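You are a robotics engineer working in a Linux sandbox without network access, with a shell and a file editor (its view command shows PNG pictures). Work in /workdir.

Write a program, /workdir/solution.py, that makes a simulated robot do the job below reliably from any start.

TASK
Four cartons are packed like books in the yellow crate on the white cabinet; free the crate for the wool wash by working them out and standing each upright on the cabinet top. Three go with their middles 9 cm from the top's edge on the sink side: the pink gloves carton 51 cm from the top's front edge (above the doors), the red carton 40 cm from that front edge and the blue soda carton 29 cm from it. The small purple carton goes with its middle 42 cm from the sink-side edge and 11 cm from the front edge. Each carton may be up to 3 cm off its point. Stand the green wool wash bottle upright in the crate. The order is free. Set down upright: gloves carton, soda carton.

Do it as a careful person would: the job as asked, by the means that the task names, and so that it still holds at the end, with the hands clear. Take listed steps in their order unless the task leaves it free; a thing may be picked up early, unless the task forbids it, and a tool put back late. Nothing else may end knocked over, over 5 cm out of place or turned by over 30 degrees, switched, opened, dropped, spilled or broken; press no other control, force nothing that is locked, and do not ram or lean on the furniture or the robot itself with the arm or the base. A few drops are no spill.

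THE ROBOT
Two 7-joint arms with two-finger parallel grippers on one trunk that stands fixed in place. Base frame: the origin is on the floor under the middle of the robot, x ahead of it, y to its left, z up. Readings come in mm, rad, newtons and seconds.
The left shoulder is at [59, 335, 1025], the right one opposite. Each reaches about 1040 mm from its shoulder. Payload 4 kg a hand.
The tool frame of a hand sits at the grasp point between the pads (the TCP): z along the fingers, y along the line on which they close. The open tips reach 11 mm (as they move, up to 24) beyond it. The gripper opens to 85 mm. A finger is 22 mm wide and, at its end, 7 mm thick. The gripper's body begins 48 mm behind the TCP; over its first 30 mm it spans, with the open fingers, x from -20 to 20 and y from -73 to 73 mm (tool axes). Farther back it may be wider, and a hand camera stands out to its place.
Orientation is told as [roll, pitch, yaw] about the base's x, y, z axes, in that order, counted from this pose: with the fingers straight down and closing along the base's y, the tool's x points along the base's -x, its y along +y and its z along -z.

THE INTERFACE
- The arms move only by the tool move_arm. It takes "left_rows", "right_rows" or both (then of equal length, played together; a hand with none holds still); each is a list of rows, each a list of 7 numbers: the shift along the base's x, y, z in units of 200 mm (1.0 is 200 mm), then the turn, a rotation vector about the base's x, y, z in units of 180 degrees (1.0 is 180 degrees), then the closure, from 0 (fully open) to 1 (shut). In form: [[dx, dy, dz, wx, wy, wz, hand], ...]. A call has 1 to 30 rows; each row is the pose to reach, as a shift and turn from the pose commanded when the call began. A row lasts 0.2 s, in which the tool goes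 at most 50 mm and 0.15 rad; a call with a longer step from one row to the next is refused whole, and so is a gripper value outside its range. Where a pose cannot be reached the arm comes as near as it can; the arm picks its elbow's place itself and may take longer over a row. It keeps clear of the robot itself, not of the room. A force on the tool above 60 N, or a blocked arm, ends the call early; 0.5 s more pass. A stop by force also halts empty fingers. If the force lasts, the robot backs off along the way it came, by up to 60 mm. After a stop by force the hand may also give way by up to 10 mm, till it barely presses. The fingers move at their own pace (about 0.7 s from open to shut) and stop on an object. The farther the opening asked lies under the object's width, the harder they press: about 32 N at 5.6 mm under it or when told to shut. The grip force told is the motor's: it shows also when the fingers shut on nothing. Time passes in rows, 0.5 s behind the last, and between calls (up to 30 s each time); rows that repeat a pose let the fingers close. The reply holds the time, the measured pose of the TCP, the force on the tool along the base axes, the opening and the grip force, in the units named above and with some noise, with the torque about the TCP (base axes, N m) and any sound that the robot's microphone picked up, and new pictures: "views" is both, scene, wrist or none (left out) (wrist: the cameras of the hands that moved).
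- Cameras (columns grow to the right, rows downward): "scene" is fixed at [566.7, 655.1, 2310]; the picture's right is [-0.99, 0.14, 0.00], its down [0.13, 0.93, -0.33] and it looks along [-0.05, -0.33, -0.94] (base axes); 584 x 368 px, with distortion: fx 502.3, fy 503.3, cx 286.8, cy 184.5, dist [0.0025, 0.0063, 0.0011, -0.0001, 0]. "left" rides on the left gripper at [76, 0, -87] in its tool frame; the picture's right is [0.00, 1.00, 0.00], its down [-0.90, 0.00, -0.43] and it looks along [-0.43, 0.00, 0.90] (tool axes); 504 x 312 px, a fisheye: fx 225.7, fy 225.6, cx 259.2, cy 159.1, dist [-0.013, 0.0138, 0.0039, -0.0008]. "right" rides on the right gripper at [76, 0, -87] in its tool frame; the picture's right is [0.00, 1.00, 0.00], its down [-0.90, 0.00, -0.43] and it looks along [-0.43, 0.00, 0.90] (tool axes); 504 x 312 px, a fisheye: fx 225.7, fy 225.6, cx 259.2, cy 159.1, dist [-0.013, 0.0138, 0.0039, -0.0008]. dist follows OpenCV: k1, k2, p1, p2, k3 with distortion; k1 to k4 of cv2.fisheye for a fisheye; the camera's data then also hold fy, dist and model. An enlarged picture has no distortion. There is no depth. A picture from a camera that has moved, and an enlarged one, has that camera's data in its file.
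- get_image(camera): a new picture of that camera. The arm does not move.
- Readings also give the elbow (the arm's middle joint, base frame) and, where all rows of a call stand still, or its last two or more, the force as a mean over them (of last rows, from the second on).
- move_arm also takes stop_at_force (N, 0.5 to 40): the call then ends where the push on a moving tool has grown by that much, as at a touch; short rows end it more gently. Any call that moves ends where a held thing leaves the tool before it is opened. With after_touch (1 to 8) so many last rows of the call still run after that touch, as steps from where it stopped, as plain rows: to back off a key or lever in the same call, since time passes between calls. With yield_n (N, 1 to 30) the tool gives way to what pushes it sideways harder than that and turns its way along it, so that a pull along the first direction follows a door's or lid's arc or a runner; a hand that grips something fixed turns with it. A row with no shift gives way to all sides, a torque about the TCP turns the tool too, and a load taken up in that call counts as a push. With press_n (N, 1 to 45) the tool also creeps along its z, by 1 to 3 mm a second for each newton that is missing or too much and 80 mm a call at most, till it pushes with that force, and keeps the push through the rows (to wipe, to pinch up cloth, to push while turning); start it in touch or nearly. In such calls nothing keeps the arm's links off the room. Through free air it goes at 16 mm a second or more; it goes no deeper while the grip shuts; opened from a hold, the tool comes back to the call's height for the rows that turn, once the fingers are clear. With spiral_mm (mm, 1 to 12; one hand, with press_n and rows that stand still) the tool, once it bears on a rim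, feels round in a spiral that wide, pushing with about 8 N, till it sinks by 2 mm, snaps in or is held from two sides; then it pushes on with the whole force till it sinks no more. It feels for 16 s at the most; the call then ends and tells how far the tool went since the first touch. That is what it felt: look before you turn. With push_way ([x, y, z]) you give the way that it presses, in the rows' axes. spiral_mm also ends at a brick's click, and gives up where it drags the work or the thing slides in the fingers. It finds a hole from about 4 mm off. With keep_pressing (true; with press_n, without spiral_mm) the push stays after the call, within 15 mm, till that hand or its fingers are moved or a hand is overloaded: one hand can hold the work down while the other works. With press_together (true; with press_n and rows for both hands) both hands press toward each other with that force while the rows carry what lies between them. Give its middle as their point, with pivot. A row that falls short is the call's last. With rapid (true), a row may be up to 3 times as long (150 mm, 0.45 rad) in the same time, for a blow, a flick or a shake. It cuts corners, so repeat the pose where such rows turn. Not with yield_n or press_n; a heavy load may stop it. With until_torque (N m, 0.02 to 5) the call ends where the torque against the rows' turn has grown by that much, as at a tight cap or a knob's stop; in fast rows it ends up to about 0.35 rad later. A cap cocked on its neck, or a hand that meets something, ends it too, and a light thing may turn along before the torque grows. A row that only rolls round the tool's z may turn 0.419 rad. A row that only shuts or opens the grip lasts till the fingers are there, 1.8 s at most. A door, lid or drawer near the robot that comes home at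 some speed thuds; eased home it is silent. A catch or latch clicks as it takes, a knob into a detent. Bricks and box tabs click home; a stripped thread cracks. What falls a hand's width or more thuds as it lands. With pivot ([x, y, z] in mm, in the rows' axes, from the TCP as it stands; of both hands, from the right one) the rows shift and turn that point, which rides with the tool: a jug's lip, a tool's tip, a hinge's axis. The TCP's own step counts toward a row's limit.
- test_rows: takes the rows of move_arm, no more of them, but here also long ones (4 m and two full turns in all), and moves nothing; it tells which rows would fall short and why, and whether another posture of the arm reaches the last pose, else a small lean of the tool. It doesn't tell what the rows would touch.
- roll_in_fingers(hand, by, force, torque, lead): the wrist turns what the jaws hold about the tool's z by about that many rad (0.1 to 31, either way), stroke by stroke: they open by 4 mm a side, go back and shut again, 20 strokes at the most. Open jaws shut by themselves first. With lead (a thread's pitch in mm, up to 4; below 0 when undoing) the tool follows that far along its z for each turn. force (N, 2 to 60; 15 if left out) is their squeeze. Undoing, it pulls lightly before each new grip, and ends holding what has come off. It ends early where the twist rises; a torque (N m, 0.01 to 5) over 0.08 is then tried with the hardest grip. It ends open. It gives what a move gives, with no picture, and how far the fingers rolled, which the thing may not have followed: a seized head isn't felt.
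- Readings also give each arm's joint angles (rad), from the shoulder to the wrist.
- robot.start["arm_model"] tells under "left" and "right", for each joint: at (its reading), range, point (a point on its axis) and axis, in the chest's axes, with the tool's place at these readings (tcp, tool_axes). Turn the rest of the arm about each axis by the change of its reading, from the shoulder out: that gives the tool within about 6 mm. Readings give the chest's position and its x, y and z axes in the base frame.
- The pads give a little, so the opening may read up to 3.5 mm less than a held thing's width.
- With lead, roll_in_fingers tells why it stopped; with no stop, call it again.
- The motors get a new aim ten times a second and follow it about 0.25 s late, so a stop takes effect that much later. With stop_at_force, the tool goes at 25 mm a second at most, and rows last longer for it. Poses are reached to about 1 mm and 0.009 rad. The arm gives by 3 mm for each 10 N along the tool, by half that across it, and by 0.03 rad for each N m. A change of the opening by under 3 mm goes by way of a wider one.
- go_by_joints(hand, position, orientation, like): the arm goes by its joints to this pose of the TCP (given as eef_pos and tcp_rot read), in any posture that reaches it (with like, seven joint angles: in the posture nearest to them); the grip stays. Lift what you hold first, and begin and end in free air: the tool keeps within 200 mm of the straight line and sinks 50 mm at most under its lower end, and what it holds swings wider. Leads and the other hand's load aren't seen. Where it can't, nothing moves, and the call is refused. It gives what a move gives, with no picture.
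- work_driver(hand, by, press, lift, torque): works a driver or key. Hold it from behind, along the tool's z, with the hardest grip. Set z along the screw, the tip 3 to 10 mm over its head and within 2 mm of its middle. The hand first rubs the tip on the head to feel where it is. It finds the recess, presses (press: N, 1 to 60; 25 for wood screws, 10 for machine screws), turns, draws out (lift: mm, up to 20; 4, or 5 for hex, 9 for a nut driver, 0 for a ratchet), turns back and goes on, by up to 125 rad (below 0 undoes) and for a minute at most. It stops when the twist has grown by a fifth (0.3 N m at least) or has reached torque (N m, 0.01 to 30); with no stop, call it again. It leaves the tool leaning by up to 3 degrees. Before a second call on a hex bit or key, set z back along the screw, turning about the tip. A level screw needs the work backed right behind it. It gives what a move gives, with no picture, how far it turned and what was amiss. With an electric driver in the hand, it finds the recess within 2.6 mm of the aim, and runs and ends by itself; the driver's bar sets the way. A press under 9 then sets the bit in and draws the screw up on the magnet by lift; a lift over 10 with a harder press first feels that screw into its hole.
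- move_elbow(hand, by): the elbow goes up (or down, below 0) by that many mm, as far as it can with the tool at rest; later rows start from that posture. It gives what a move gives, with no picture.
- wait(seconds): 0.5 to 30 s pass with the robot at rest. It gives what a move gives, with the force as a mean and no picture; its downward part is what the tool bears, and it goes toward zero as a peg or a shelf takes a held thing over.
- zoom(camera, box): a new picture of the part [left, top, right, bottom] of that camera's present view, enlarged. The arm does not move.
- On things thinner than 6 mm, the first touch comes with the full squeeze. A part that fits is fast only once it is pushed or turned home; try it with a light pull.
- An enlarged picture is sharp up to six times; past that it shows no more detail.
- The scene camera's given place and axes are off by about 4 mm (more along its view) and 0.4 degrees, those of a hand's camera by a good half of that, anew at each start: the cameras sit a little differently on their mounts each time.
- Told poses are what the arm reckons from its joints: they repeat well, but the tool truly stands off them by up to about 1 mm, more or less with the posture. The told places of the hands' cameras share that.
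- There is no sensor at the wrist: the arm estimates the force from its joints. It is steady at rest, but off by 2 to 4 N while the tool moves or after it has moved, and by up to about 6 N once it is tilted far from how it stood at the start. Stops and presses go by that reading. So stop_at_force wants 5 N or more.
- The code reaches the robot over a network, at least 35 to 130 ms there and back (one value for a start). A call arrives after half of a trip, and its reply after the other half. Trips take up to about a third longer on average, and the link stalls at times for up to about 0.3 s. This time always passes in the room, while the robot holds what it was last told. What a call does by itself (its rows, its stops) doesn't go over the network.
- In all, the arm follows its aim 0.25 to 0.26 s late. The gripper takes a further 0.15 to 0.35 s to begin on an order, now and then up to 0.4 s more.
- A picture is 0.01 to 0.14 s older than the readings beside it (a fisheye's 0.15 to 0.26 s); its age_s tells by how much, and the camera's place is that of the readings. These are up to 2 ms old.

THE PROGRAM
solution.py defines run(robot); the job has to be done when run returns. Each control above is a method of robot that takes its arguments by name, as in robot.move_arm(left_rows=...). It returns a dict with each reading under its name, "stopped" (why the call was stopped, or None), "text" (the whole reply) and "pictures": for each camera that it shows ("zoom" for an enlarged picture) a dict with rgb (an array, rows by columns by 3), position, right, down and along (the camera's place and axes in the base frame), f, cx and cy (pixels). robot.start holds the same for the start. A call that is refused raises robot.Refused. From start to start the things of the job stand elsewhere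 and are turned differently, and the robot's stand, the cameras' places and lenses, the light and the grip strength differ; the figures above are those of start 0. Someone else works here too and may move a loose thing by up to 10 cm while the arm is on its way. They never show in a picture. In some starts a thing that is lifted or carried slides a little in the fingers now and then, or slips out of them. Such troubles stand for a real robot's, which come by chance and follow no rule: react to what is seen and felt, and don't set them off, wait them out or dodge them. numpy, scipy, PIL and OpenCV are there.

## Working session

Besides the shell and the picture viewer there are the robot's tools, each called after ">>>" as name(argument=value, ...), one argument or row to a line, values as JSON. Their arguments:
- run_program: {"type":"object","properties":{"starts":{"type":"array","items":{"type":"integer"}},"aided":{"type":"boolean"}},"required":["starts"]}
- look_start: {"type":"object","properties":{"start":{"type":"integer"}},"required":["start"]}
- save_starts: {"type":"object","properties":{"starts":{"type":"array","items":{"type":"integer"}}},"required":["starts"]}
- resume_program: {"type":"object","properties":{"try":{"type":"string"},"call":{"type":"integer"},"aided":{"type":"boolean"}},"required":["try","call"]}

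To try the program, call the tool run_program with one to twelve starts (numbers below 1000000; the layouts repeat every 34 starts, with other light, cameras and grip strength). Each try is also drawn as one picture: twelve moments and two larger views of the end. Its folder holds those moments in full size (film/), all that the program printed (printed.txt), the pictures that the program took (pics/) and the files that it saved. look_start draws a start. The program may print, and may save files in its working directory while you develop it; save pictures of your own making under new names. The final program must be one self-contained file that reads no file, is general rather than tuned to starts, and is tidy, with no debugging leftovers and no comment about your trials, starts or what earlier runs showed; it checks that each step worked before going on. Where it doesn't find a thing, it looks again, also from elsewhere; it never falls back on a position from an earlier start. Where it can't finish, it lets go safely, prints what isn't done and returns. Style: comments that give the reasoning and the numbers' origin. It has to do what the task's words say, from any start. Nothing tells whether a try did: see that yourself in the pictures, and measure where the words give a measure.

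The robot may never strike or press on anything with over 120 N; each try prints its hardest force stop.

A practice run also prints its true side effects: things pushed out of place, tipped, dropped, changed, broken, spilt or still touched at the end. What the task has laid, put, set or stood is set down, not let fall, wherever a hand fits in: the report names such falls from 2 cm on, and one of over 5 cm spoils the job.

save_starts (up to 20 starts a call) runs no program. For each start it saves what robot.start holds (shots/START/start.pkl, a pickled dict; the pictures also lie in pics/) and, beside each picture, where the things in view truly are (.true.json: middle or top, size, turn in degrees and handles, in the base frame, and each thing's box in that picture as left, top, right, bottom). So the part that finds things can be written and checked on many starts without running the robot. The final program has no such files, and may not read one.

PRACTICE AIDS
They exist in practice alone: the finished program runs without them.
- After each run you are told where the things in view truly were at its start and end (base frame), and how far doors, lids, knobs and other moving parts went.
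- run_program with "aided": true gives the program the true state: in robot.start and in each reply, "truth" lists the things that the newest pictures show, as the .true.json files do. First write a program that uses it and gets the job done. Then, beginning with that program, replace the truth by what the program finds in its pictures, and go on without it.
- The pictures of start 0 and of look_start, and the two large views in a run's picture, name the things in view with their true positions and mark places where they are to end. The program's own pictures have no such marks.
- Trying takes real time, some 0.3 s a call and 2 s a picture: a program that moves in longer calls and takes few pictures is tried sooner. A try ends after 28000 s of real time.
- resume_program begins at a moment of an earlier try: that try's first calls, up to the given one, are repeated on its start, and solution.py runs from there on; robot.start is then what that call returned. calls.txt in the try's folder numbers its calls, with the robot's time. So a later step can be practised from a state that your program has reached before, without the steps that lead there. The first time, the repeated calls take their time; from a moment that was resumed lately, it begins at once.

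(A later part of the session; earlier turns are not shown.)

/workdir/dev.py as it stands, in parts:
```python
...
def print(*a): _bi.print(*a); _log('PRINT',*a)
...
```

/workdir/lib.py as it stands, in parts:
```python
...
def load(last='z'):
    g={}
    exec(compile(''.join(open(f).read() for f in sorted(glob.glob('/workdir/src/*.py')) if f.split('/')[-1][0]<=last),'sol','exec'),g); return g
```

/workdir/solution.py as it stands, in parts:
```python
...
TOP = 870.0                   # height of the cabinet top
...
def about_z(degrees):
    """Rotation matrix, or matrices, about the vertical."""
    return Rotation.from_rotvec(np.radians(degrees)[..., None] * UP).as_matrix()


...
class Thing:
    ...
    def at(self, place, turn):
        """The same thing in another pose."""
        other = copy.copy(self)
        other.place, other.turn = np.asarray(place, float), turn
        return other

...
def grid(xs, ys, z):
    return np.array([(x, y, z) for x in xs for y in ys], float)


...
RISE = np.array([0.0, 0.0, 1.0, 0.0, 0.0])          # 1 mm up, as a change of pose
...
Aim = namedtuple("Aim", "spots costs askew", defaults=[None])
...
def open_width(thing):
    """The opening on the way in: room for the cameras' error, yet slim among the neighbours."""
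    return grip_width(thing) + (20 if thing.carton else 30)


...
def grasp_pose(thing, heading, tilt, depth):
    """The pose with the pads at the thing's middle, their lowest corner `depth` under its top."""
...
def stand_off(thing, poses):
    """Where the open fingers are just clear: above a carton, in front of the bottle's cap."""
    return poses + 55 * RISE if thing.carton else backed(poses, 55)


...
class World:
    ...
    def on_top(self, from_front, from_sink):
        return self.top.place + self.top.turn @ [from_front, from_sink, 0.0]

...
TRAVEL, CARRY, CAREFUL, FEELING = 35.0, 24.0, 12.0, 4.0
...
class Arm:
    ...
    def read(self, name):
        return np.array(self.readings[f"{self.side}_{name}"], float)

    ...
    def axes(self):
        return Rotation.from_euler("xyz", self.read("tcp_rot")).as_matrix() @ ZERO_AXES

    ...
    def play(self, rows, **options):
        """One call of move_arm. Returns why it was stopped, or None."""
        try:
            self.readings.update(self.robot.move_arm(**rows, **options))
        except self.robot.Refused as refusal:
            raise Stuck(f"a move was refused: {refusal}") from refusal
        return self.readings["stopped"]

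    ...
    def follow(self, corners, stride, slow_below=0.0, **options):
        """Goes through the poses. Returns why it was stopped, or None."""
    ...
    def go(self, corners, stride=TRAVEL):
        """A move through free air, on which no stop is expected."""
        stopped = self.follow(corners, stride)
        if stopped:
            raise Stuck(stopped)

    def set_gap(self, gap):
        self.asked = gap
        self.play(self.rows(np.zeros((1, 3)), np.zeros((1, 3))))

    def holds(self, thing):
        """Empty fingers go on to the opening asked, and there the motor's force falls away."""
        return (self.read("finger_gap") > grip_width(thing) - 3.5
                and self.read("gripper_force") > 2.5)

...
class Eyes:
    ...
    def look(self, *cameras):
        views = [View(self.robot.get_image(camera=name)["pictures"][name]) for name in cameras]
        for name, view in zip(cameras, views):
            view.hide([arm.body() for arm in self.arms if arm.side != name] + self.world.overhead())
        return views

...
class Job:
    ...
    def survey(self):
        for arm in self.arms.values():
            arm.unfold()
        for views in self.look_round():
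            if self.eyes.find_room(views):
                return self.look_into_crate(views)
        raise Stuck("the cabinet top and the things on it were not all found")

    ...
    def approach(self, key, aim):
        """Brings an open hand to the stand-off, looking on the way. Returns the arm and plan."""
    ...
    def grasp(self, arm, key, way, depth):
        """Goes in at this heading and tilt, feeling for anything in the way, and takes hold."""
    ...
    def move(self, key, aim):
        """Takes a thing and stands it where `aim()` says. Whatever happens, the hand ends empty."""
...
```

```bash
cd /workdir; cat dev.py; cat trouble.sh; ls runs | tail -20
```

```text
# ================= development wrapper (not part of the final program) =================
import pickle as _pk, time as _tm, traceback as _tb, builtins as _bi
_N={'pink':'gloves box','red':'colour catcher box','blue':'washing soda box','purple':'moth sachet box','bottle':'wool wash bottle','crate':'can crate','ammonia':'ammonia bottle','jug':'bleach jug'}
_K={v:k for k,v in _N.items()}; _f=open('log.txt','w'); _L=[]; _T={}; _S={'clock':0,'tag':[]}
np.set_printoptions(precision=1,suppress=True,linewidth=250)
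def _log(*a): _f.write('%5.1f '%_S['clock']+' '.join(str(x) for x in a)+'\n'); _f.flush()
def print(*a): _bi.print(*a); _log('PRINT',*a)
def _truth(r):
    for t in r.get('truth') or []:
        if t['name'] in _K and 'centre' in t: _T[_K[t['name']]]=dict(t,clock=r.get('clock',_S['clock']))
class _Proxy:
    def __init__(s,r): s._r=r; s.start=r.start; s.Refused=r.Refused; _truth(r.start); s.n=0
    def __getattr__(s,name):
        def call(**kw):
            r=getattr(s._r,name)(**kw); s.n+=1; _S['clock']=r.get('clock',_S['clock']); _truth(r); tag='/'.join(_S['tag'])
            _L.append((tag,dict(r)))
            if name=='test_rows':
                if 'fall short' in r['text']: _log('#%d'%s.n,tag,'TEST',r['text'][:200])
            elif name not in('get_image',):
                h=kw.get('hand') or ('left' if 'left_rows' in kw else 'right'); R=Rotation.from_euler('xyz',r[h+'_tcp_rot']).as_matrix()@ZERO_AXES
                _log('#%d'%s.n,tag,h[0],len(kw.get(h+'_rows',[])),np.round(r[h+'_eef_pos']).astype(int),'%d/%d'%tuple(np.degrees(np.arctan2([R[0,1],R[2,0]],[-R[1,1],-R[2,2]])).round()),'F',np.round(r[h+'_wrist_force']).astype(int),'g',r[h+'_finger_gap'],r[h+'_gripper_force'],'q',np.round(r[h+'_joint angles'],1),(r['stopped'] or '')[16:70],r.get('heard',''))
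            return r
        return call
def _err(job,k):
    th=job.things[k]; t=_T.get(k)
    if th.place is None: return k+' none'
    if t is None: return '%s at %s y%d'%(k,th.place.round(),th.yaw)
    yaw=t['yaw']+(90 if k=='crate' else 0); p=np.array(t['centre'],float)
    if k=='bottle' and t['tilt']<20: p+=5*about_z(yaw)[:,0]+[0,0,17.5]
    e=th.middle-p
    return '%s err %s y%d lean %d/%d%s'%(k,e if k in GOALS or k=='bottle' else e[:2],wrap(th.yaw-yaw,180) if k!='ammonia' else 0,th.lean,t['tilt'],' OLD' if _S['clock']-t['clock']>4 else '')
def _wrap(cls,name,after=None):
    fn=getattr(cls,name)
    def w(self,*a,**k):
        key=getattr(self,'key',None) or next((x for x in a if isinstance(x,str)),None); _S['tag'].append(name if name!='move' else key)
        try:
            r=fn(self,*a,**k)
            if after: after(self,key,r,a)
            return r
        except Stuck as e: _log('   STUCK in',name,e); raise
        finally: _S['tag'].pop()
    setattr(cls,name,w)
_conv=convincing
def convincing(e,t): _S['sup']='sup %.2f den %.2f'%e.support(t)[:2]; return _conv(e,t)
for _n in('move','approach','park','make_ready','grasp','loosen','let_go','look_into_crate','stand_back','find_again'): _wrap(Job,_n)
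for _n in('lift','set_down','put_anywhere'): _wrap(Grip,_n)
_nm=Eyes.notice_moves
def _notice(self,*a):
    b=dict(self.things); _nm(self,*a)
    for k in b:
        if self.things[k] is not b[k]: _log('   NOTICED',_err(self,k),'shift',(self.things[k].place-b[k].place).round())
Eyes.notice_moves=_notice
_wrap(Eyes,'notice_moves')
_wrap(Eyes,'search',lambda j,k,r,a:'notice_moves' in _S['tag'] or _log('   search','/'.join(_S['tag'][-3:-1]),r,_err(j,k),_S['sup']))
_wrap(Eyes,'locate',lambda j,k,r,a:_log('   locate',_err(j,k),_S['sup'],'miss %d'%j.world.miss(k) if k in GOALS else ''))
_wrap(Eyes,'find_room',lambda j,k,r,a:_log('   top',j.world.top.place,'%.2f'%j.world.top.yaw))
_wrap(Job,'choose',lambda j,k,r,a:_log('   plan',r[0].side,'%.0f'%r[0].cost,r[0].grasp,'d%d'%r[0].depth,r[0].release))
_wrap(Grip,'slide',lambda g,k,r,a:_log('   slide %.1f'%r,_err(g.world,k)))
_run=run
def run(robot):
    try: _run(_Proxy(robot))
    except Exception: _log(_tb.format_exc()); _bi.print(_tb.format_exc()[-600:])
    _pk.dump(_L,open('log.pkl','wb'))
#!/bin/bash
# trouble.sh run before: log lines leading up to each first STUCK
f=runs/$1/log.txt; for n in $(grep -n "PRINT Trouble" $f | cut -d: -f1); do m=$(head -$n $f | awk '/PRINT/{s=0} /STUCK/{if(!s){s=1;l=NR}} END{print l}'); m=$(head -$((n-1)) $f | awk '/PRINT/{s=0} /STUCK/{if(!s){s=1;l=NR}} END{print l}'); sed -n "$((m-${2:-5})),$((m+${3:-0}))p" $f | sed 's/ q \[[^]]*\]//; s/  */ /g' | cut -c1-150; echo --; done
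016_start196
016_start197
016_start198
016_start200
016_start201
016_start203
017_start16
017_start28
017_start33
017_start7
018_start204
018_start206
018_start209
018_start210
018_start214
018_start217
018_start218
018_start225
018_start229
018_start233
```

```bash
cd /workdir && grep -l "slipped out" runs/*/printed.txt | while read f; do echo "$f: $(grep 'slipped out' $f | tr '\n' ' ')"; done; cat exp/drop.py
```

```text
runs/009_start59/printed.txt: Trouble: the blue soda carton slipped out of the fingers. 
runs/012_start70/printed.txt: Trouble: the wool wash bottle slipped out of the fingers. 
runs/012_start93/printed.txt: Trouble: the wool wash bottle slipped out of the fingers. 
runs/012_start96/printed.txt: Trouble: the wool wash bottle slipped out of the fingers. 
runs/015_start142/printed.txt: Trouble: the blue soda carton slipped out of the fingers. 
runs/015_start148/printed.txt: Trouble: the pink gloves carton slipped out of the fingers. 
runs/015_start159/printed.txt: Trouble: the wool wash bottle slipped out of the fingers. 
runs/016_start188/printed.txt: Trouble: the pink gloves carton slipped out of the fingers. Trouble: the wool wash bottle slipped out of the fingers. 
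runs/016_start190/printed.txt: Trouble: the wool wash bottle slipped out of the fingers. 
runs/018_start204/printed.txt: Trouble: the pink gloves carton slipped out of the fingers. 
runs/018_start209/printed.txt: Trouble: the purple carton slipped out of the fingers. 
runs/018_start225/printed.txt: Trouble: the pink gloves carton slipped out of the fingers. 
runs/018_start229/printed.txt: Trouble: the pink gloves carton slipped out of the fingers. 

def _exp(robot):
    job=Job(robot); job.survey(); W=job.world
    key='pink' if W.top.place[0]>345 else 'bottle'
    aim=lambda: Aim(W.on_top(400,130)[None]+grid((-20,0,20),(-20,0,20),0),np.zeros(9),None)
    sign=1
    for stride,h in ((12,55),(24,55),(24,55),(12,100),(24,100),(24,100),(24,140),(35,60),(35,100)):
        arm,plan=job.approach(key,aim()); grip=job.grasp(arm,key,plan.grasp[3:],plan.depth)
        route=grip.route_to(aim(),job.other(arm).body()); grip.lift(route); grip.carry(route,CARRY)
        way=arm.axes[:,1]*sign; sign=-sign
        grip.carry([arm.pose+(h-grip.height)*RISE],CARRY); grip.carry([arm.pose-np.append(way*stride*3.5,[0,0])],CARRY)
        hold=arm.pose; rows=arm.rows(np.arange(1,8)[:,None]*stride*way,np.zeros((7,3)))
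        for r in rows[arm.side+'_rows'][1:]: r[6]=1-(grip_width(grip.thing)+4)/85
        arm.play(rows); arm.asked=grip_width(grip.thing)+4; arm.set_gap(open_width(grip.thing))
        arm.go([stand_off(grip.thing,arm.pose)],CAREFUL); job.eyes.look(arm.side,'scene',job.other(arm).side)
        t=_T[key]; p=np.array(t['centre'][:2]); _bi.print(key,'stride',stride,'h',h,'tilt',t['tilt'],'went',np.round((p-grip.thing.place[:2])@way[:2]),'of',7*stride,'yaw',round(wrap(t['yaw']-grip.thing.yaw,180)))
        if t['tilt']>20: return
        job.things[key]=job.things[key].at([*p,TOP],about_z(t['yaw']))
_run=_exp
```

```bash
cd /workdir && for r in 018_start209 018_start204 018_start225 018_start229 016_start188 016_start190 015_start142 015_start148 015_start159; do echo "=== $r"; f=runs/$r/log.txt; for n in $(grep -n "PRINT Trouble.*slipped" $f | cut -d: -f1); do m=$(head -$n $f | grep -n "STUCK in move\|STUCK in lift\|let_go" | awk -F: -v n=$n '$1>n-14{print $1; exit}'); sed -n "$((m-3)),$((n))p" $f | sed 's/ q \[[^]]*\]//; s/  */ /g' | grep -v "STUCK\|let_go [lr] " | cut -c1-170; echo --; done; done
```

```text
=== 018_start209
187.3 #115 purple/lift l 5 [ 490 -61 1039] 1/20 F [-1 0 0] g 39.6 10.4 
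187.3 slide 0.4 purple err [ 3. 0.1 -0.2] y0 lean 0/0
193.2 #117 purple l 26 [ 477 182 1068] -11/20 F [ 0 0 -1] g 35.6 0.1 6 (left hand): the held thing left the tool; the comma thud
198.3 search let_go/locate True purple err [ 12.5 -18.4 50. ] y75 lean 0/90 sup 0.92 den 0.09
198.3 locate purple err [ 12.8 -18.8 50. ] y75 lean 0/90 sup 0.92 den 0.12 miss 82
198.3 PRINT Trouble: the purple carton slipped out of the fingers.
--
=== 018_start204
 89.0 slide 0.7 pink err [ 3.6 -0.4 -0.3] y0 lean 0/0
 96.1 #56 pink r 30 [ 753 -147 1130] 11/45 F [ 0 -1 0] g 39.2 11.0 
 98.5 #57 pink r 7 [ 826 -167 1095] 13/45 F [ 1 -2 2] g 35.6 0.1 (right hand): the held thing left the tool; the comma 
103.5 locate pink err [3.9 1.4 0. ] y0 lean 0/0 sup 0.99 den 0.00 miss 35
103.5 PRINT Trouble: the pink gloves carton slipped out of the fingers.
--
=== 018_start225
 54.1 slide 0.5 pink err [ 3. -0.6 -0.5] y0 lean 0/0
 61.0 #32 pink r 30 [ 718 -177 1113] 3/40 F [-2 -1 3] g 39.3 19.9 
 63.1 #33 pink r 10 [ 790 -195 1104] 8/40 F [ 0 -2 3] g 35.1 0.0 (right hand): the held thing left the tool; the comma 
 67.5 locate pink err [2.3 1.5 0. ] y0 lean 0/0 sup 0.92 den 0.00 miss 84
 67.5 PRINT Trouble: the pink gloves carton slipped out of the fingers.
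--
=== 018_start229
 53.7 #30 pink/lift r 5 [ 438 -31 1091] 0/35 F [0 1 0] g 39.1 13.4 
 53.7 slide 0.2 pink err [ 2. 0. -0.1] y0 lean 0/0
 61.2 #32 pink r 30 [ 704 -147 1114] 12/35 F [1 0 2] g 35.2 0.2 0 (right hand): the held thing left the tool; the comm 
 66.0 locate pink err [3.7 1.5 0. ] y0 lean 0/0 sup 1.00 den 0.00 miss 131
 66.0 PRINT Trouble: the pink gloves carton slipped out of the fingers.
--
=== 016_start188
 56.8 slide 0.3 pink err [ 1.7 1.2 -0.3] y0 lean 0/1
 63.8 #32 pink r 30 [ 843 -207 1101] 18/40 F [-1 -2 0] g 39.1 15.5 
 65.8 #33 pink r 2 [ 872 -210 1098] 18/40 F [ 0 -1 -1] g 34.7 0.0 (right hand): the held thing left the tool; the comma 
 70.6 locate pink err [2. 3.3 0. ] y0 lean 0/0 sup 1.00 den 0.00 miss 5
 70.6 PRINT Trouble: the pink gloves carton slipped out of the fingers.
--
215.8 #133 bottle/lift r 5 [ 837 -95 1158] 17/60 F [ -2 -2 -10] g 48.8 32.8 
215.8 slide 0.0 bottle err [-0.1 0.2 -0.2] y-4 lean 0/0
218.2 #134 bottle r 25 [ 770 -64 1204] 19/61 F [-2 -2 1] g 40.0 0.0 (right hand): the held thing left the tool; the comma 
223.9 locate bottle err [0.6 2.2 0. ] y-5 lean 0/0 sup 0.90 den 0.01 
223.9 PRINT Trouble: the wool wash bottle slipped out of the fingers.
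--
=== 016_start190
206.9 #136 bottle/grasp r 12 [ 845 -88 1119] 18/60 F [0 0 1] g 78.0 0.1 
208.2 #137 bottle/grasp r 1 [ 845 -89 1120] 18/60 F [ 0 -1 2] g 48.8 18.8 
212.3 #138 bottle/lift r 5 [ 845 -88 1158] 18/60 F [-1 0 0] g 40.0 0.1 (right hand): the held thing left the tool; the comma 
217.9 locate bottle err [-3.3 3.5 0. ] y11 lean 0/0 sup 0.93 den 0.03 
217.9 PRINT Trouble: the wool wash bottle slipped out of the fingers.
--
=== 015_start142
126.0 #78 blue/lift r 5 [ 452 13 1085] 0/20 F [-1 2 -8] g 55.2 29.5 
126.0 slide 0.2 blue err [3.8 1.2 0.5] y0 lean 0/1
128.6 #80 blue r 29 [ 451 13 1200] 0/20 F [-3 0 1] g 49.6 0.0 (right hand): the held thing left the tool; the comma 
132.7 locate blue err [ 3.9 -0.8 0. ] y0 lean 0/0 sup 1.00 den 0.00 miss 226
132.7 PRINT Trouble: the blue soda carton slipped out of the fingers.
--
=== 015_start148
 56.3 #30 pink/lift r 5 [ 408 -90 1091] 0/40 F [ 1 -1 -1] g 39.6 9.4 
 56.3 slide 0.5 pink err [-0.2 0.5 -0.1] y0 lean 0/1
 64.1 #32 pink r 30 [ 763 -147 1103] 13/40 F [-1 -2 0] g 35.6 0.1 0 (right hand): the held thing left the tool; the comm 
 68.7 locate pink err [-2.2 1.7 0. ] y0 lean 0/0 sup 1.00 den 0.00 miss 80
 68.7 PRINT Trouble: the pink gloves carton slipped out of the fingers.
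--
=== 015_start159
232.0 #145 bottle/grasp r 12 [ 860 -12 1118] 11/60 F [ 1 0 -2] g 78.0 0.1 
233.4 #146 bottle/grasp r 1 [ 860 -13 1118] 11/60 F [ 1 -1 -2] g 48.8 18.3 
239.3 #147 bottle/lift r 10 [ 828 -26 1159] 11/60 F [ 0 0 -2] g 40.2 0.0 0 (right hand): the held thing left the tool; the comm 
244.4 locate bottle err [-2.5 0.4 0. ] y-17 lean 0/0 sup 0.83 den 0.11 
244.4 PRINT Trouble: the wool wash bottle slipped out of the fingers.
--
```

```bash
cd /workdir && ls runs/018_start209 | head; sed -n 110,122p runs/018_start209/calls.txt | cut -c1-600; python3 - <<'E'
import pickle
L=pickle.load(open('runs/018_start209/log.pkl','rb'))
for i in range(113,120):
    print(i+1,L[i][0],L[i][1]['text'][:700].replace('\n',' | '));print()
E
```

```text
calls.txt
film
film.png
log.pkl
log.txt
pics
printed.txt
solution.py
110 179.8 s move_arm
111 179.9 s get_image
112 183.2 s move_arm
113 184.6 s move_arm
114 184.7 s get_image
115 187.3 s move_arm
116 187.3 s get_image
117 193.2 s move_arm
118 194.6 s move_arm
119 196.4 s move_arm
120 196.5 s get_image
121 198.3 s move_arm
122 198.5 s get_image
114 purple/grasp taken

115 purple/lift clock: 187.3 | left_eef_pos: [490.0, -61.0, 1039.3] | left_tcp_rot: [-0.002, 0.349, -3.129] | left_wrist_force: [-0.7, -0.3, -0.3] | left_torque: [0.02, -0.14, -0.06] | left_finger_gap: 39.6 | left_gripper_force: 10.4 | left_joint angles: [0.895, 0.499, 0.03, 1.276, 0.279, 1.157, -0.972] | left_elbow: [189.9, 176.0, 1394.1] | right_eef_pos: [330.1, -445.8, 1299.9] | right_tcp_rot: [0.004, 0.958, -2.7] | right_wrist_force: [1.6, -2.2, 0.8] | right_torque: [0.04, -0.07, 0.65] | right_finger_gap: 54.0 | right_gripper_force: 0.1 | right_joint angles: [0.48, -0.691, 0.754, 1.663, -0.162, 1.262, 0.759] | right_elbow: [-172.0, -459.1, 1351.9] | left joints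 allow a turn about the tool's z of: [4.363, -2.967] | chest position: [-0.0, 0

116 purple/lift/slide taken

117 purple clock: 193.2 | left_eef_pos: [477.2, 181.6, 1068.3] | left_tcp_rot: [0.002, 0.346, 2.942] | left_wrist_force: [-0.3, 0.2, -0.7] | left_torque: [0.01, -0.08, -0.1] | left_finger_gap: 35.6 | left_gripper_force: 0.1 | left_joint angles: [0.447, 0.084, 0.073, 1.759, 0.063, 0.958, -0.204] | left_elbow: [95.0, 319.2, 1443.9] | right_eef_pos: [330.2, -445.9, 1299.9] | right_tcp_rot: [0.004, 0.958, -2.7] | right_wrist_force: [0.6, -1.9, 1.6] | right_torque: [0.11, -0.07, 0.66] | right_finger_gap: 54.0 | right_gripper_force: 0.1 | right_joint angles: [0.48, -0.691, 0.754, 1.663, -0.162, 1.262, 0.759] | right_elbow: [-172.0, -459.1, 1351.9] | left joints allow a turn about the tool's z of: [3.316, -2.793] | chest position: [0.1, 0.1, 10

118 purple/let_go clock: 194.6 | left_eef_pos: [477.1, 181.6, 1068.7] | left_tcp_rot: [0.002, 0.348, 2.942] | left_wrist_force: [-0.7, 0.3, -0.6] | left_mean force: [-0.6, 0.49, -0.68] | left_torque: [0.04, -0.07, -0.04] | left_finger_gap: 53.6 | left_gripper_force: 0.0 | left_joint angles: [0.447, 0.084, 0.073, 1.759, 0.063, 0.96, -0.204] | left_elbow: [94.2, 319.9, 1444.0] | right_eef_pos: [330.1, -445.8, 1299.9] | right_tcp_rot: [0.004, 0.958, -2.7] | right_wrist_force: [0.3, -1.4, 1.6] | right_mean force: [0.38, -1.1, 1.74] | right_torque: [0.1, -0.07, 0.63] | right_finger_gap: 54.0 | right_gripper_force: 0.0 | right_joint angles: [0.48, -0.691, 0.754, 1.663, -0.162, 1.262, 0.759] | right_elbow: [-172.0, -459.1, 1351.9] | left joints allow a 

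119 purple/let_go clock: 196.4 | left_eef_pos: [477.3, 182.2, 1123.8] | left_tcp_rot: [0.002, 0.348, 2.942] | left_wrist_force: [-0.5, 0.0, 0.3] | left_torque: [0.14, -0.04, -0.02] | left_finger_gap: 53.6 | left_gripper_force: 0.1 | left_joint angles: [0.445, 0.059, 0.07, 1.607, 0.059, 1.133, -0.192] | left_elbow: [84.8, 323.9, 1445.0] | right_eef_pos: [330.1, -445.8, 1299.9] | right_tcp_rot: [0.004, 0.958, -2.7] | right_wrist_force: [-0.2, -1.4, 1.8] | right_torque: [0.08, -0.06, 0.54] | right_finger_gap: 54.0 | right_gripper_force: 0.2 | right_joint angles: [0.48, -0.691, 0.754, 1.663, -0.162, 1.262, 0.759] | right_elbow: [-172.0, -459.1, 1351.9] | left joints allow a turn about the tool's z of: [3.142, -2.793] | chest position: [-0.0, 0.1, 1

120 purple/let_go taken
```

```bash
cd /workdir
cat > exp/drop2.py <<'E'

def _exp(robot):
    job=Job(robot); job.survey(); W=job.world
    key='pink'; rng=np.random.default_rng(int(W.things['crate'].place[0]*100))
    aim=lambda: Aim(W.on_top(130,470)[None]+grid((-20,0,20),(-20,0,20),0),np.zeros(9),None)
    conds=[(12,65),(4,65),(0,65),(12,22),(12,40)]; first=rng.integers(5); out=[]
    job.move(key,aim); home=job.things[key].place.copy()
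    arm,plan=job.approach(key,aim()); way0=plan.grasp[3:]
    try:
      for n in range(15):
        stride,h=conds[(first+n)%5]
        arm.asked=open_width(job.things[key])
        arm.go([stand_off(job.things[key],grasp_pose(job.things[key],*way0,plan.depth))],CARRY)
        arm.go([grasp_pose(job.things[key],*way0,plan.depth)],CAREFUL); arm.set_gap(35.4)
        pose=arm.pose; way=arm.axes[:,1]*rng.choice([-1,1]); end=np.append(home[:2]+pose[:2]-job.things[key].place[:2],[pose[2]+h,*way0])
        if arm.follow([pose+h*RISE,end-np.append(way*stride*6,[0,0])],CARRY) or not arm.holds(job.things[key]): out.append('nat'); break
        rows=arm.rows(np.arange(1,7)[:,None]*stride*way,np.zeros((6,3))); k=int(rng.integers(2,6))
        R=rows[arm.side+'_rows']; R+= [list(R[-1]) for _ in range(3)]
        for r in R[k:k+2]: r[6]=1-41.5/85
        arm.play(rows); g=arm.read('finger_gap'); arm.set_gap(60)
        arm.go([arm.pose+(80-h)*RISE],CAREFUL); job.eyes.look(arm.side,'scene')
        t=_T[key]; p=np.array(t['centre'][:2]); out.append('%d/%d%s:%s'%(stride,h,'c' if g>37 else '','X' if t['tilt']>20 else 'ok%d'%np.linalg.norm(p-home[:2])))
        if t['tilt']>20: break
        job.things[key]=job.things[key].at([*p,TOP],about_z(t['yaw']))
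    finally: _bi.print(' '.join(out))
_run=_exp
E
cat build.sh; cat src/*.py dev.py exp/drop2.py > solution.py; python3 -m py_compile solution.py
```

```text
#!/bin/bash
# build.sh [dev]: concatenates src into solution.py
cd /workdir; cat src/*.py > solution.py; [ "$1" = dev ] && cat dev.py >> solution.py; python3 -m py_compile solution.py && wc -l solution.py; rm -rf __pycache__
```

>>> run_program(
  starts=[0,2,7,10,11,16,21,28],
  aided=true,
)

```text
start 0: the program ran to its end; ended at 149 s after 97 calls; force stops 0; side effects: gloves box tipped; gloves box was dropped, not set down; picture: runs/019_start0/film.png
truly, at the start (base frame, mm): gloves box middle [440.0, -12.0, 964.0], turned 0.0 degrees; white cabinet top top [620.0, 150.0, 870.0], turned -90.0 degrees; colour catcher box middle [440.0, 32.0, 949.0], turned 0.0 degrees; washing soda box middle [440.0, 84.0, 959.0], turned 0.0 degrees; moth sachet box middle [440.0, -56.0, 944.0], turned 0.0 degrees; wool wash bottle middle [863.0, -64.0, 993.0], turned -12.0 degrees; ammonia bottle cap middle [632.0, 134.0, 1179.0], turned -49.0 degrees; ammonia bottle middle [632.0, 134.0, 1028.0], turned -49.0 degrees; can crate middle [440.0, -1.0, 915.0], turned -90.0 degrees; bleach jug cap middle [707.0, 233.0, 1227.0], turned -35.0 degrees; bleach jug middle [708.0, 232.0, 1053.0], turned -35.0 degrees
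truly, at the end (base frame, mm): gloves box middle [505.0, 339.0, 920.0], turned -123.0 degrees; white cabinet top top [620.0, 150.0, 870.0], turned -90.0 degrees; colour catcher box middle [440.0, 32.0, 949.0], turned 0.0 degrees; washing soda box middle [440.0, 84.0, 959.0], turned 0.0 degrees; moth sachet box middle [440.0, -56.0, 944.0], turned 0.0 degrees; wool wash bottle middle [863.0, -64.0, 993.0], turned -12.0 degrees; ammonia bottle cap middle [632.0, 134.0, 1179.0], turned -49.0 degrees; ammonia bottle middle [632.0, 134.0, 1028.0], turned -49.0 degrees; bleach jug middle [708.0, 232.0, 1053.0], turned -35.0 degrees; bleach jug cap middle [707.0, 233.0, 1227.0], turned -35.0 degrees; can crate middle [440.0, -1.0, 915.0], turned -90.0 degrees
12/22c:ok15 12/40:ok1 12/65:ok5 4/65:ok1 0/65:X

start 2: the program ran to its end; ended at 206 s after 141 calls; force stops 0; side effects: gloves box tipped; gloves box was dropped, not set down; picture: runs/019_start2/film.png
truly, at the start (base frame, mm): gloves box middle [440.0, -12.0, 964.0], turned 0.0 degrees; white cabinet top top [620.0, 150.0, 870.0], turned -90.0 degrees; colour catcher box middle [440.0, 32.0, 949.0], turned 0.0 degrees; washing soda box middle [440.0, 84.0, 959.0], turned 0.0 degrees; moth sachet box middle [440.0, -56.0, 944.0], turned 0.0 degrees; wool wash bottle middle [797.0, 51.0, 993.0], turned 75.0 degrees; can crate middle [440.0, -1.0, 915.0], turned -90.0 degrees; ammonia bottle cap middle [632.0, 134.0, 1179.0], turned -49.0 degrees; ammonia bottle middle [632.0, 134.0, 1028.0], turned -49.0 degrees; bleach jug cap middle [707.0, 233.0, 1227.0], turned -35.0 degrees; bleach jug middle [708.0, 232.0, 1053.0], turned -35.0 degrees; wool wash bottle cap middle [798.0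, 56.0, 1128.0], turned 75.0 degrees
truly, at the end (base frame, mm): gloves box middle [515.0, 336.0, 920.0], turned -125.0 degrees; white cabinet top top [620.0, 150.0, 870.0], turned -90.0 degrees; colour catcher box middle [440.0, 32.0, 949.0], turned 0.0 degrees; washing soda box middle [440.0, 84.0, 959.0], turned 0.0 degrees; moth sachet box middle [440.0, -56.0, 944.0], turned 0.0 degrees; wool wash bottle middle [797.0, 51.0, 993.0], turned 75.0 degrees; ammonia bottle cap middle [632.0, 134.0, 1179.0], turned -49.0 degrees; ammonia bottle middle [632.0, 134.0, 1028.0], turned -49.0 degrees; bleach jug middle [708.0, 232.0, 1053.0], turned -35.0 degrees; bleach jug cap middle [707.0, 233.0, 1227.0], turned -35.0 degrees; can crate middle [440.0, -1.0, 915.0], turned -90.0 degrees; wool wash bottle cap middle [798.0, 56.0, 1128.0], turned 75.0 degrees
4/65:ok0 0/65:ok1 12/22c:ok13 12/40:ok30 12/65:ok16 4/65:ok1 0/65:ok0 12/22c:ok5 12/40:ok28 12/65:X

start 7: the program ran to its end; ended at 214 s after 143 calls; force stops 0; side effects: gloves box tipped; gloves box on the floor; gloves box was dropped, not set down; picture: runs/019_start7/film.png
truly, at the start (base frame, mm): gloves box middle [457.0, -41.0, 964.0], turned 0.0 degrees; white cabinet top top [670.0, 200.0, 870.0], turned -90.0 degrees; colour catcher box middle [457.0, 3.0, 949.0], turned 0.0 degrees; washing soda box middle [457.0, 55.0, 959.0], turned 0.0 degrees; moth sachet box middle [457.0, -85.0, 944.0], turned 0.0 degrees; wool wash bottle middle [946.0, 109.0, 993.0], turned -141.0 degrees; ammonia bottle cap middle [649.0, 105.0, 1179.0], turned -49.0 degrees; ammonia bottle middle [649.0, 105.0, 1028.0], turned -49.0 degrees; can crate middle [457.0, -30.0, 915.0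], turned -90.0 degrees; bleach jug middle [725.0, 203.0, 1053.0], turned -35.0 degrees; bleach jug cap middle [724.0, 204.0, 1227.0], turned -35.0 degrees
truly, at the end (base frame, mm): gloves box middle [285.0, 187.0, 20.0], turned 6.0 degrees; colour catcher box middle [457.0, 3.0, 949.0], turned 0.0 degrees; washing soda box middle [457.0, 55.0, 959.0], turned 0.0 degrees; moth sachet box middle [457.0, -85.0, 944.0], turned 0.0 degrees; wool wash bottle middle [946.0, 109.0, 993.0], turned -141.0 degrees; ammonia bottle cap middle [649.0, 105.0, 1179.0], turned -49.0 degrees; ammonia bottle middle [649.0, 105.0, 1028.0], turned -49.0 degrees; bleach jug middle [725.0, 203.0, 1053.0], turned -35.0 degrees; bleach jug cap middle [724.0, 204.0, 1227.0], turned -35.0 degrees; can crate middle [457.0, -30.0, 915.0], turned -90.0 degrees
0/65:ok1 12/22c:ok12 12/40:ok10 12/65:ok1 4/65:ok3 0/65:ok1 12/22c:ok0 12/40c:ok0 12/65:ok7 4/65c:X

start 10: the program ran to its end; ended at 143 s after 97 calls; force stops 0; side effects: gloves box tipped; gloves box was dropped, not set down; picture: runs/019_start10/film.png
truly, at the start (base frame, mm): gloves box middle [540.0, 3.0, 964.0], turned 0.0 degrees; white cabinet top top [720.0, 200.0, 870.0], turned -90.0 degrees; colour catcher box middle [540.0, 47.0, 949.0], turned 0.0 degrees; washing soda box middle [573.0, 108.0, 959.0], turned 0.0 degrees; moth sachet box middle [540.0, -41.0, 944.0], turned 0.0 degrees; wool wash bottle middle [949.0, 93.0, 993.0], turned 4.0 degrees; can crate middle [540.0, 14.0, 915.0], turned -90.0 degrees; ammonia bottle cap middle [732.0, 149.0, 1179.0], turned -49.0 degrees; ammonia bottle middle [732.0, 149.0, 1028.0], turned -49.0 degrees; bleach jug middle [808.0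, 247.0, 1053.0], turned -35.0 degrees; bleach jug cap middle [807.0, 248.0, 1227.0], turned -35.0 degrees
truly, at the end (base frame, mm): gloves box middle [561.0, 374.0, 890.0], turned -14.0 degrees; white cabinet top top [720.0, 200.0, 870.0], turned -90.0 degrees; colour catcher box middle [540.0, 47.0, 949.0], turned 0.0 degrees; washing soda box middle [573.0, 108.0, 959.0], turned 0.0 degrees; moth sachet box middle [540.0, -41.0, 944.0], turned 0.0 degrees; wool wash bottle middle [949.0, 93.0, 993.0], turned 4.0 degrees; ammonia bottle cap middle [732.0, 149.0, 1179.0], turned -49.0 degrees; ammonia bottle middle [732.0, 149.0, 1028.0], turned -49.0 degrees; bleach jug middle [808.0, 247.0, 1053.0], turned -35.0 degrees; bleach jug cap middle [807.0, 248.0, 1227.0], turned -35.0 degrees; can crate middle [540.0, 14.0, 915.0], turned -90.0 degrees
0/65:ok1 12/22c:ok2 12/40:ok23 12/65:ok29 4/65:X

start 11: the program ran to its end; ended at 166 s after 114 calls; force stops 0; side effects: gloves box tipped; gloves box was dropped, not set down; picture: runs/019_start11/film.png
truly, at the start (base frame, mm): gloves box middle [490.0, -84.0, 964.0], turned 0.0 degrees; white cabinet top top [670.0, 100.0, 870.0], turned -90.0 degrees; colour catcher box middle [490.0, -40.0, 949.0], turned 0.0 degrees; washing soda box middle [512.0, 23.0, 959.0], turned 0.0 degrees; moth sachet box middle [490.0, -128.0, 944.0], turned 0.0 degrees; wool wash bottle middle [947.0, 62.0, 993.0], turned -88.0 degrees; ammonia bottle cap middle [682.0, 62.0, 1179.0], turned -49.0 degrees; can crate middle [490.0, -73.0, 915.0], turned -90.0 degrees; ammonia bottle middle [682.0, 62.0, 1028.0], turned -49.0 degrees; bleach jug cap middle [757.0, 161.0, 1227.0], turned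 -35.0 degrees; bleach jug middle [758.0, 160.0, 1053.0], turned -35.0 degrees
truly, at the end (base frame, mm): gloves box middle [419.0, 213.0, 890.0], turned 46.0 degrees; white cabinet top top [670.0, 100.0, 870.0], turned -90.0 degrees; colour catcher box middle [490.0, -40.0, 949.0], turned 0.0 degrees; washing soda box middle [512.0, 23.0, 959.0], turned 0.0 degrees; moth sachet box middle [490.0, -128.0, 944.0], turned 0.0 degrees; wool wash bottle middle [947.0, 62.0, 993.0], turned -88.0 degrees; ammonia bottle cap middle [682.0, 62.0, 1179.0], turned -49.0 degrees; ammonia bottle middle [682.0, 62.0, 1028.0], turned -49.0 degrees; bleach jug middle [758.0, 160.0, 1053.0], turned -35.0 degrees; bleach jug cap middle [757.0, 161.0, 1227.0], turned -35.0 degrees; can crate middle [490.0, -73.0, 915.0], turned -90.0 degrees
12/40c:ok7 12/65:ok24 4/65:ok1 0/65:ok2 12/22c:ok13 12/40:ok5 12/65:X

start 16: the program ran to its end; ended at 183 s after 127 calls; force stops 0; side effects: none; picture: runs/019_start16/film.png
truly, at the start (base frame, mm): gloves box middle [452.0, -91.0, 964.0], turned 0.0 degrees; white cabinet top top [670.0, 150.0, 870.0], turned -90.0 degrees; colour catcher box middle [452.0, -47.0, 949.0], turned 0.0 degrees; washing soda box middle [452.0, 5.0, 959.0], turned 0.0 degrees; moth sachet box middle [452.0, -135.0, 944.0], turned 0.0 degrees; wool wash bottle middle [910.0, 95.0, 993.0], turned 126.0 degrees; can crate middle [452.0, -80.0, 915.0], turned -90.0 degrees; ammonia bottle cap middle [644.0, 55.0, 1179.0], turned -49.0 degrees; ammonia bottle middle [644.0, 55.0, 1028.0], turned -49.0 degrees; bleach jug cap middle [719.0, 154.0, 1227.0], turned -35.0 degrees; bleach jug middle [720.0, 153.0, 1053.0],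 turned -35.0 degrees
truly, at the end (base frame, mm): gloves box middle [480.0, 204.0, 960.0], turned 51.0 degrees; colour catcher box middle [452.0, -47.0, 949.0], turned 0.0 degrees; washing soda box middle [452.0, 5.0, 959.0], turned 0.0 degrees; moth sachet box middle [452.0, -135.0, 944.0], turned 0.0 degrees; wool wash bottle middle [910.0, 95.0, 993.0], turned 126.0 degrees; ammonia bottle middle [644.0, 55.0, 1028.0], turned -49.0 degrees; ammonia bottle cap middle [644.0, 55.0, 1179.0], turned -49.0 degrees; bleach jug middle [720.0, 153.0, 1053.0], turned -35.0 degrees; bleach jug cap middle [719.0, 154.0, 1227.0], turned -35.0 degrees; can crate middle [452.0, -80.0, 915.0], turned -90.0 degrees
4/65:ok6 0/65:ok0 12/22c:ok16 12/40:ok34 12/65:ok0 4/65:ok11 0/65:ok1 12/22c:ok1 nat

start 21: the program ran to its end; ended at 107 s after 70 calls; force stops 0; side effects: gloves box tipped; gloves box was dropped, not set down; picture: runs/019_start21/film.png
truly, at the start (base frame, mm): gloves box middle [440.0, -91.0, 964.0], turned 0.0 degrees; white cabinet top top [620.0, 100.0, 870.0], turned -90.0 degrees; colour catcher box middle [440.0, -47.0, 949.0], turned 0.0 degrees; washing soda box middle [440.0, 5.0, 959.0], turned 0.0 degrees; moth sachet box middle [440.0, -135.0, 944.0], turned 0.0 degrees; wool wash bottle middle [896.0, -13.0, 993.0], turned 69.0 degrees; ammonia bottle cap middle [632.0, 55.0, 1179.0], turned -49.0 degrees; ammonia bottle middle [632.0, 55.0, 1028.0], turned -49.0 degrees; can crate middle [440.0, -80.0, 915.0], turned -90.0 degrees; bleach jug cap middle [707.0, 154.0, 1227.0], turned -35.0 degrees; bleach jug middle [708.0, 153.0, 1053.0], turned -35.0 degrees
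truly, at the end (base frame, mm): gloves box middle [539.0, 250.0, 920.0], turned -123.0 degrees; white cabinet top top [620.0, 100.0, 870.0], turned -90.0 degrees; colour catcher box middle [440.0, -47.0, 949.0], turned 0.0 degrees; washing soda box middle [440.0, 5.0, 959.0], turned 0.0 degrees; moth sachet box middle [440.0, -135.0, 944.0], turned 0.0 degrees; wool wash bottle middle [896.0, -13.0, 993.0], turned 69.0 degrees; ammonia bottle cap middle [632.0, 55.0, 1179.0], turned -49.0 degrees; ammonia bottle middle [632.0, 55.0, 1028.0], turned -49.0 degrees; bleach jug middle [708.0, 153.0, 1053.0], turned -35.0 degrees; bleach jug cap middle [707.0, 154.0, 1227.0], turned -35.0 degrees; can crate middle [440.0, -80.0, 915.0], turned -90.0 degrees
12/40:ok24 12/65:X

start 28: the program ran to its end; ended at 267 s after 186 calls; force stops 0; side effects: none; picture: runs/019_start28/film.png
truly, at the start (base frame, mm): gloves box middle [440.0, -5.0, 964.0], turned 0.0 degrees; white cabinet top top [620.0, 150.0, 870.0], turned -90.0 degrees; colour catcher box middle [440.0, 39.0, 949.0], turned 0.0 degrees; washing soda box middle [440.0, 91.0, 959.0], turned 0.0 degrees; moth sachet box middle [440.0, -49.0, 944.0], turned 0.0 degrees; wool wash bottle middle [696.0, -33.0, 993.0], turned -6.0 degrees; ammonia bottle cap middle [632.0, 141.0, 1179.0], turned -49.0 degrees; can crate middle [440.0, 6.0, 915.0], turned -90.0 degrees; ammonia bottle middle [632.0, 141.0, 1028.0], turned -49.0 degrees; bleach jug cap middle [707.0, 240.0, 1227.0], turned -35.0 degrees; wool wash bottle cap middle [701.0, -33.0, 1128.0], turned -6.0 degrees; bleach jug middle [708.0, 239.0, 1053.0], turned -35.0 degrees
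truly, at the end (base frame, mm): gloves box middle [428.0, 226.0, 960.0], turned 57.0 degrees; white cabinet top top [620.0, 150.0, 870.0], turned -90.0 degrees; colour catcher box middle [440.0, 39.0, 949.0], turned 0.0 degrees; washing soda box middle [440.0, 91.0, 959.0], turned 0.0 degrees; moth sachet box middle [440.0, -49.0, 944.0], turned 0.0 degrees; wool wash bottle middle [696.0, -33.0, 993.0], turned -6.0 degrees; ammonia bottle cap middle [632.0, 141.0, 1179.0], turned -49.0 degrees; ammonia bottle middle [632.0, 141.0, 1028.0], turned -49.0 degrees; bleach jug middle [708.0, 239.0, 1053.0], turned -35.0 degrees; bleach jug cap middle [707.0, 240.0, 1227.0], turned -35.0 degrees; can crate middle [440.0, 6.0, 915.0], turned -90.0 degrees; wool wash bottle cap middle [701.0, -33.0, 1128.0], turned -6.0 degrees
12/22c:ok5 12/40c:ok4 12/65:ok5 4/65:ok1 0/65:ok1 12/22c:ok3 12/40:ok5 12/65:ok21 4/65:ok6 0/65:ok1 12/22c:ok4 12/40:ok3 12/65:ok13 4/65:ok5 0/65:ok0
```

```bash
cd /workdir
cat t_slides.py; for p in '015*' '016*' '018*'; do echo == $p; for d in runs/$p; do s=$(grep -o "slide [0-9.]* [a-z]*" $d/log.txt | awk '$2>2{printf "%s:%s ",$3,$2}'); [ -n "$s" ] && echo "$(basename $d) $s"; done; done
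```

```text
import pickle,glob,sys,lib,numpy as np; globals().update(lib.load('e'))
from data import *
for d in sorted(sum((glob.glob('runs/'+p) for p in sys.argv[1:]),[])):
    L=pickle.load(open(d+'/log.pkl','rb')); out=[]; ref={}; last={}
    for i,(tag,r) in enumerate(L):
        last.update(r)
        if 'left_finger_gap' not in last: continue
        T={K[t['name']]:t for t in r.get('truth') or [] if t['name'] in K and 'centre' in t}
        cap=[t['centre'] for t in r.get('truth') or [] if t['name']=='wool wash bottle cap']
        for h in('left','right'):
            held=last[h+'_gripper_force']>3; p=np.array(last[h+'_eef_pos']); A=Rotation.from_euler('xyz',last[h+'_tcp_rot']).as_matrix()@ZERO_AXES; y=A[:,1]; F=np.array([np.cross(UP,y),y,UP])
            if not held:
                if h in ref and r.get('stopped') and 'left the tool' in r['stopped']: out.append('%s LOST(z+%d)'%(ref[h][0],p[2]-ref[h][2]))
                ref.pop(h,None); continue
            if h not in ref:
                c=[(np.linalg.norm(np.array(t['centre'])[:2]-p[:2]),k) for k,t in T.items() if k in('pink','red','blue','purple','bottle')]
                if c and min(c)[0]<30: k=min(c)[1]; ref[h]=[k,F@(T[k]['centre']-p),p[2],0]
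            elif ref[h][0] in T:
                k,d0,z0,s=ref[h][:4]; now=F@(T[k]['centre']-p)-d0
                if abs((now-s)[2])>3: out.append('%s %s(z+%d t%d)'%(k,(now-s).round().astype(int)[[0,2]],p[2]-z0,T[k]['tilt'])); ref[h][3]=now
            if h in ref and ref[h][0]=='bottle' and cap and len(ref[h])==4: ref[h].append(1); out.append('cap%s g%.1f f%d'%((F@(cap[0]-p)).round().astype(int),last[h+'_finger_gap'],last[h+'_gripper_force']))
    print(d[5:],' | '.join(out))
== 015*
015_start139 red:2.3 
015_start140 red:27.0 red:19.1 red:3.3 
015_start144 pink:23.2 red:4.0 
015_start148 blue:10.9 
015_start150 pink:7.0 blue:2.8 red:20.3 red:5.4 
015_start151 pink:16.9 red:3.7 red:4.3 purple:5.0 
015_start155 pink:8.2 blue:3.9 red:7.0 purple:5.4 
015_start159 pink:5.7 blue:6.9 
== 016*
016_start188 red:5.2 purple:3.9 
016_start190 pink:3.1 pink:8.6 blue:3.4 red:2.4 
016_start197 pink:10.8 
016_start200 red:6.1 purple:29.2 
== 018*
018_start204 pink:24.3 
018_start206 blue:2.2 blue:2.5 
018_start209 pink:7.5 red:5.7 
018_start217 pink:4.0 
018_start225 pink:6.4 blue:30.5 blue:5.8 red:5.4 
018_start229 blue:4.1 red:26.0 red:7.4 purple:12.7 
```

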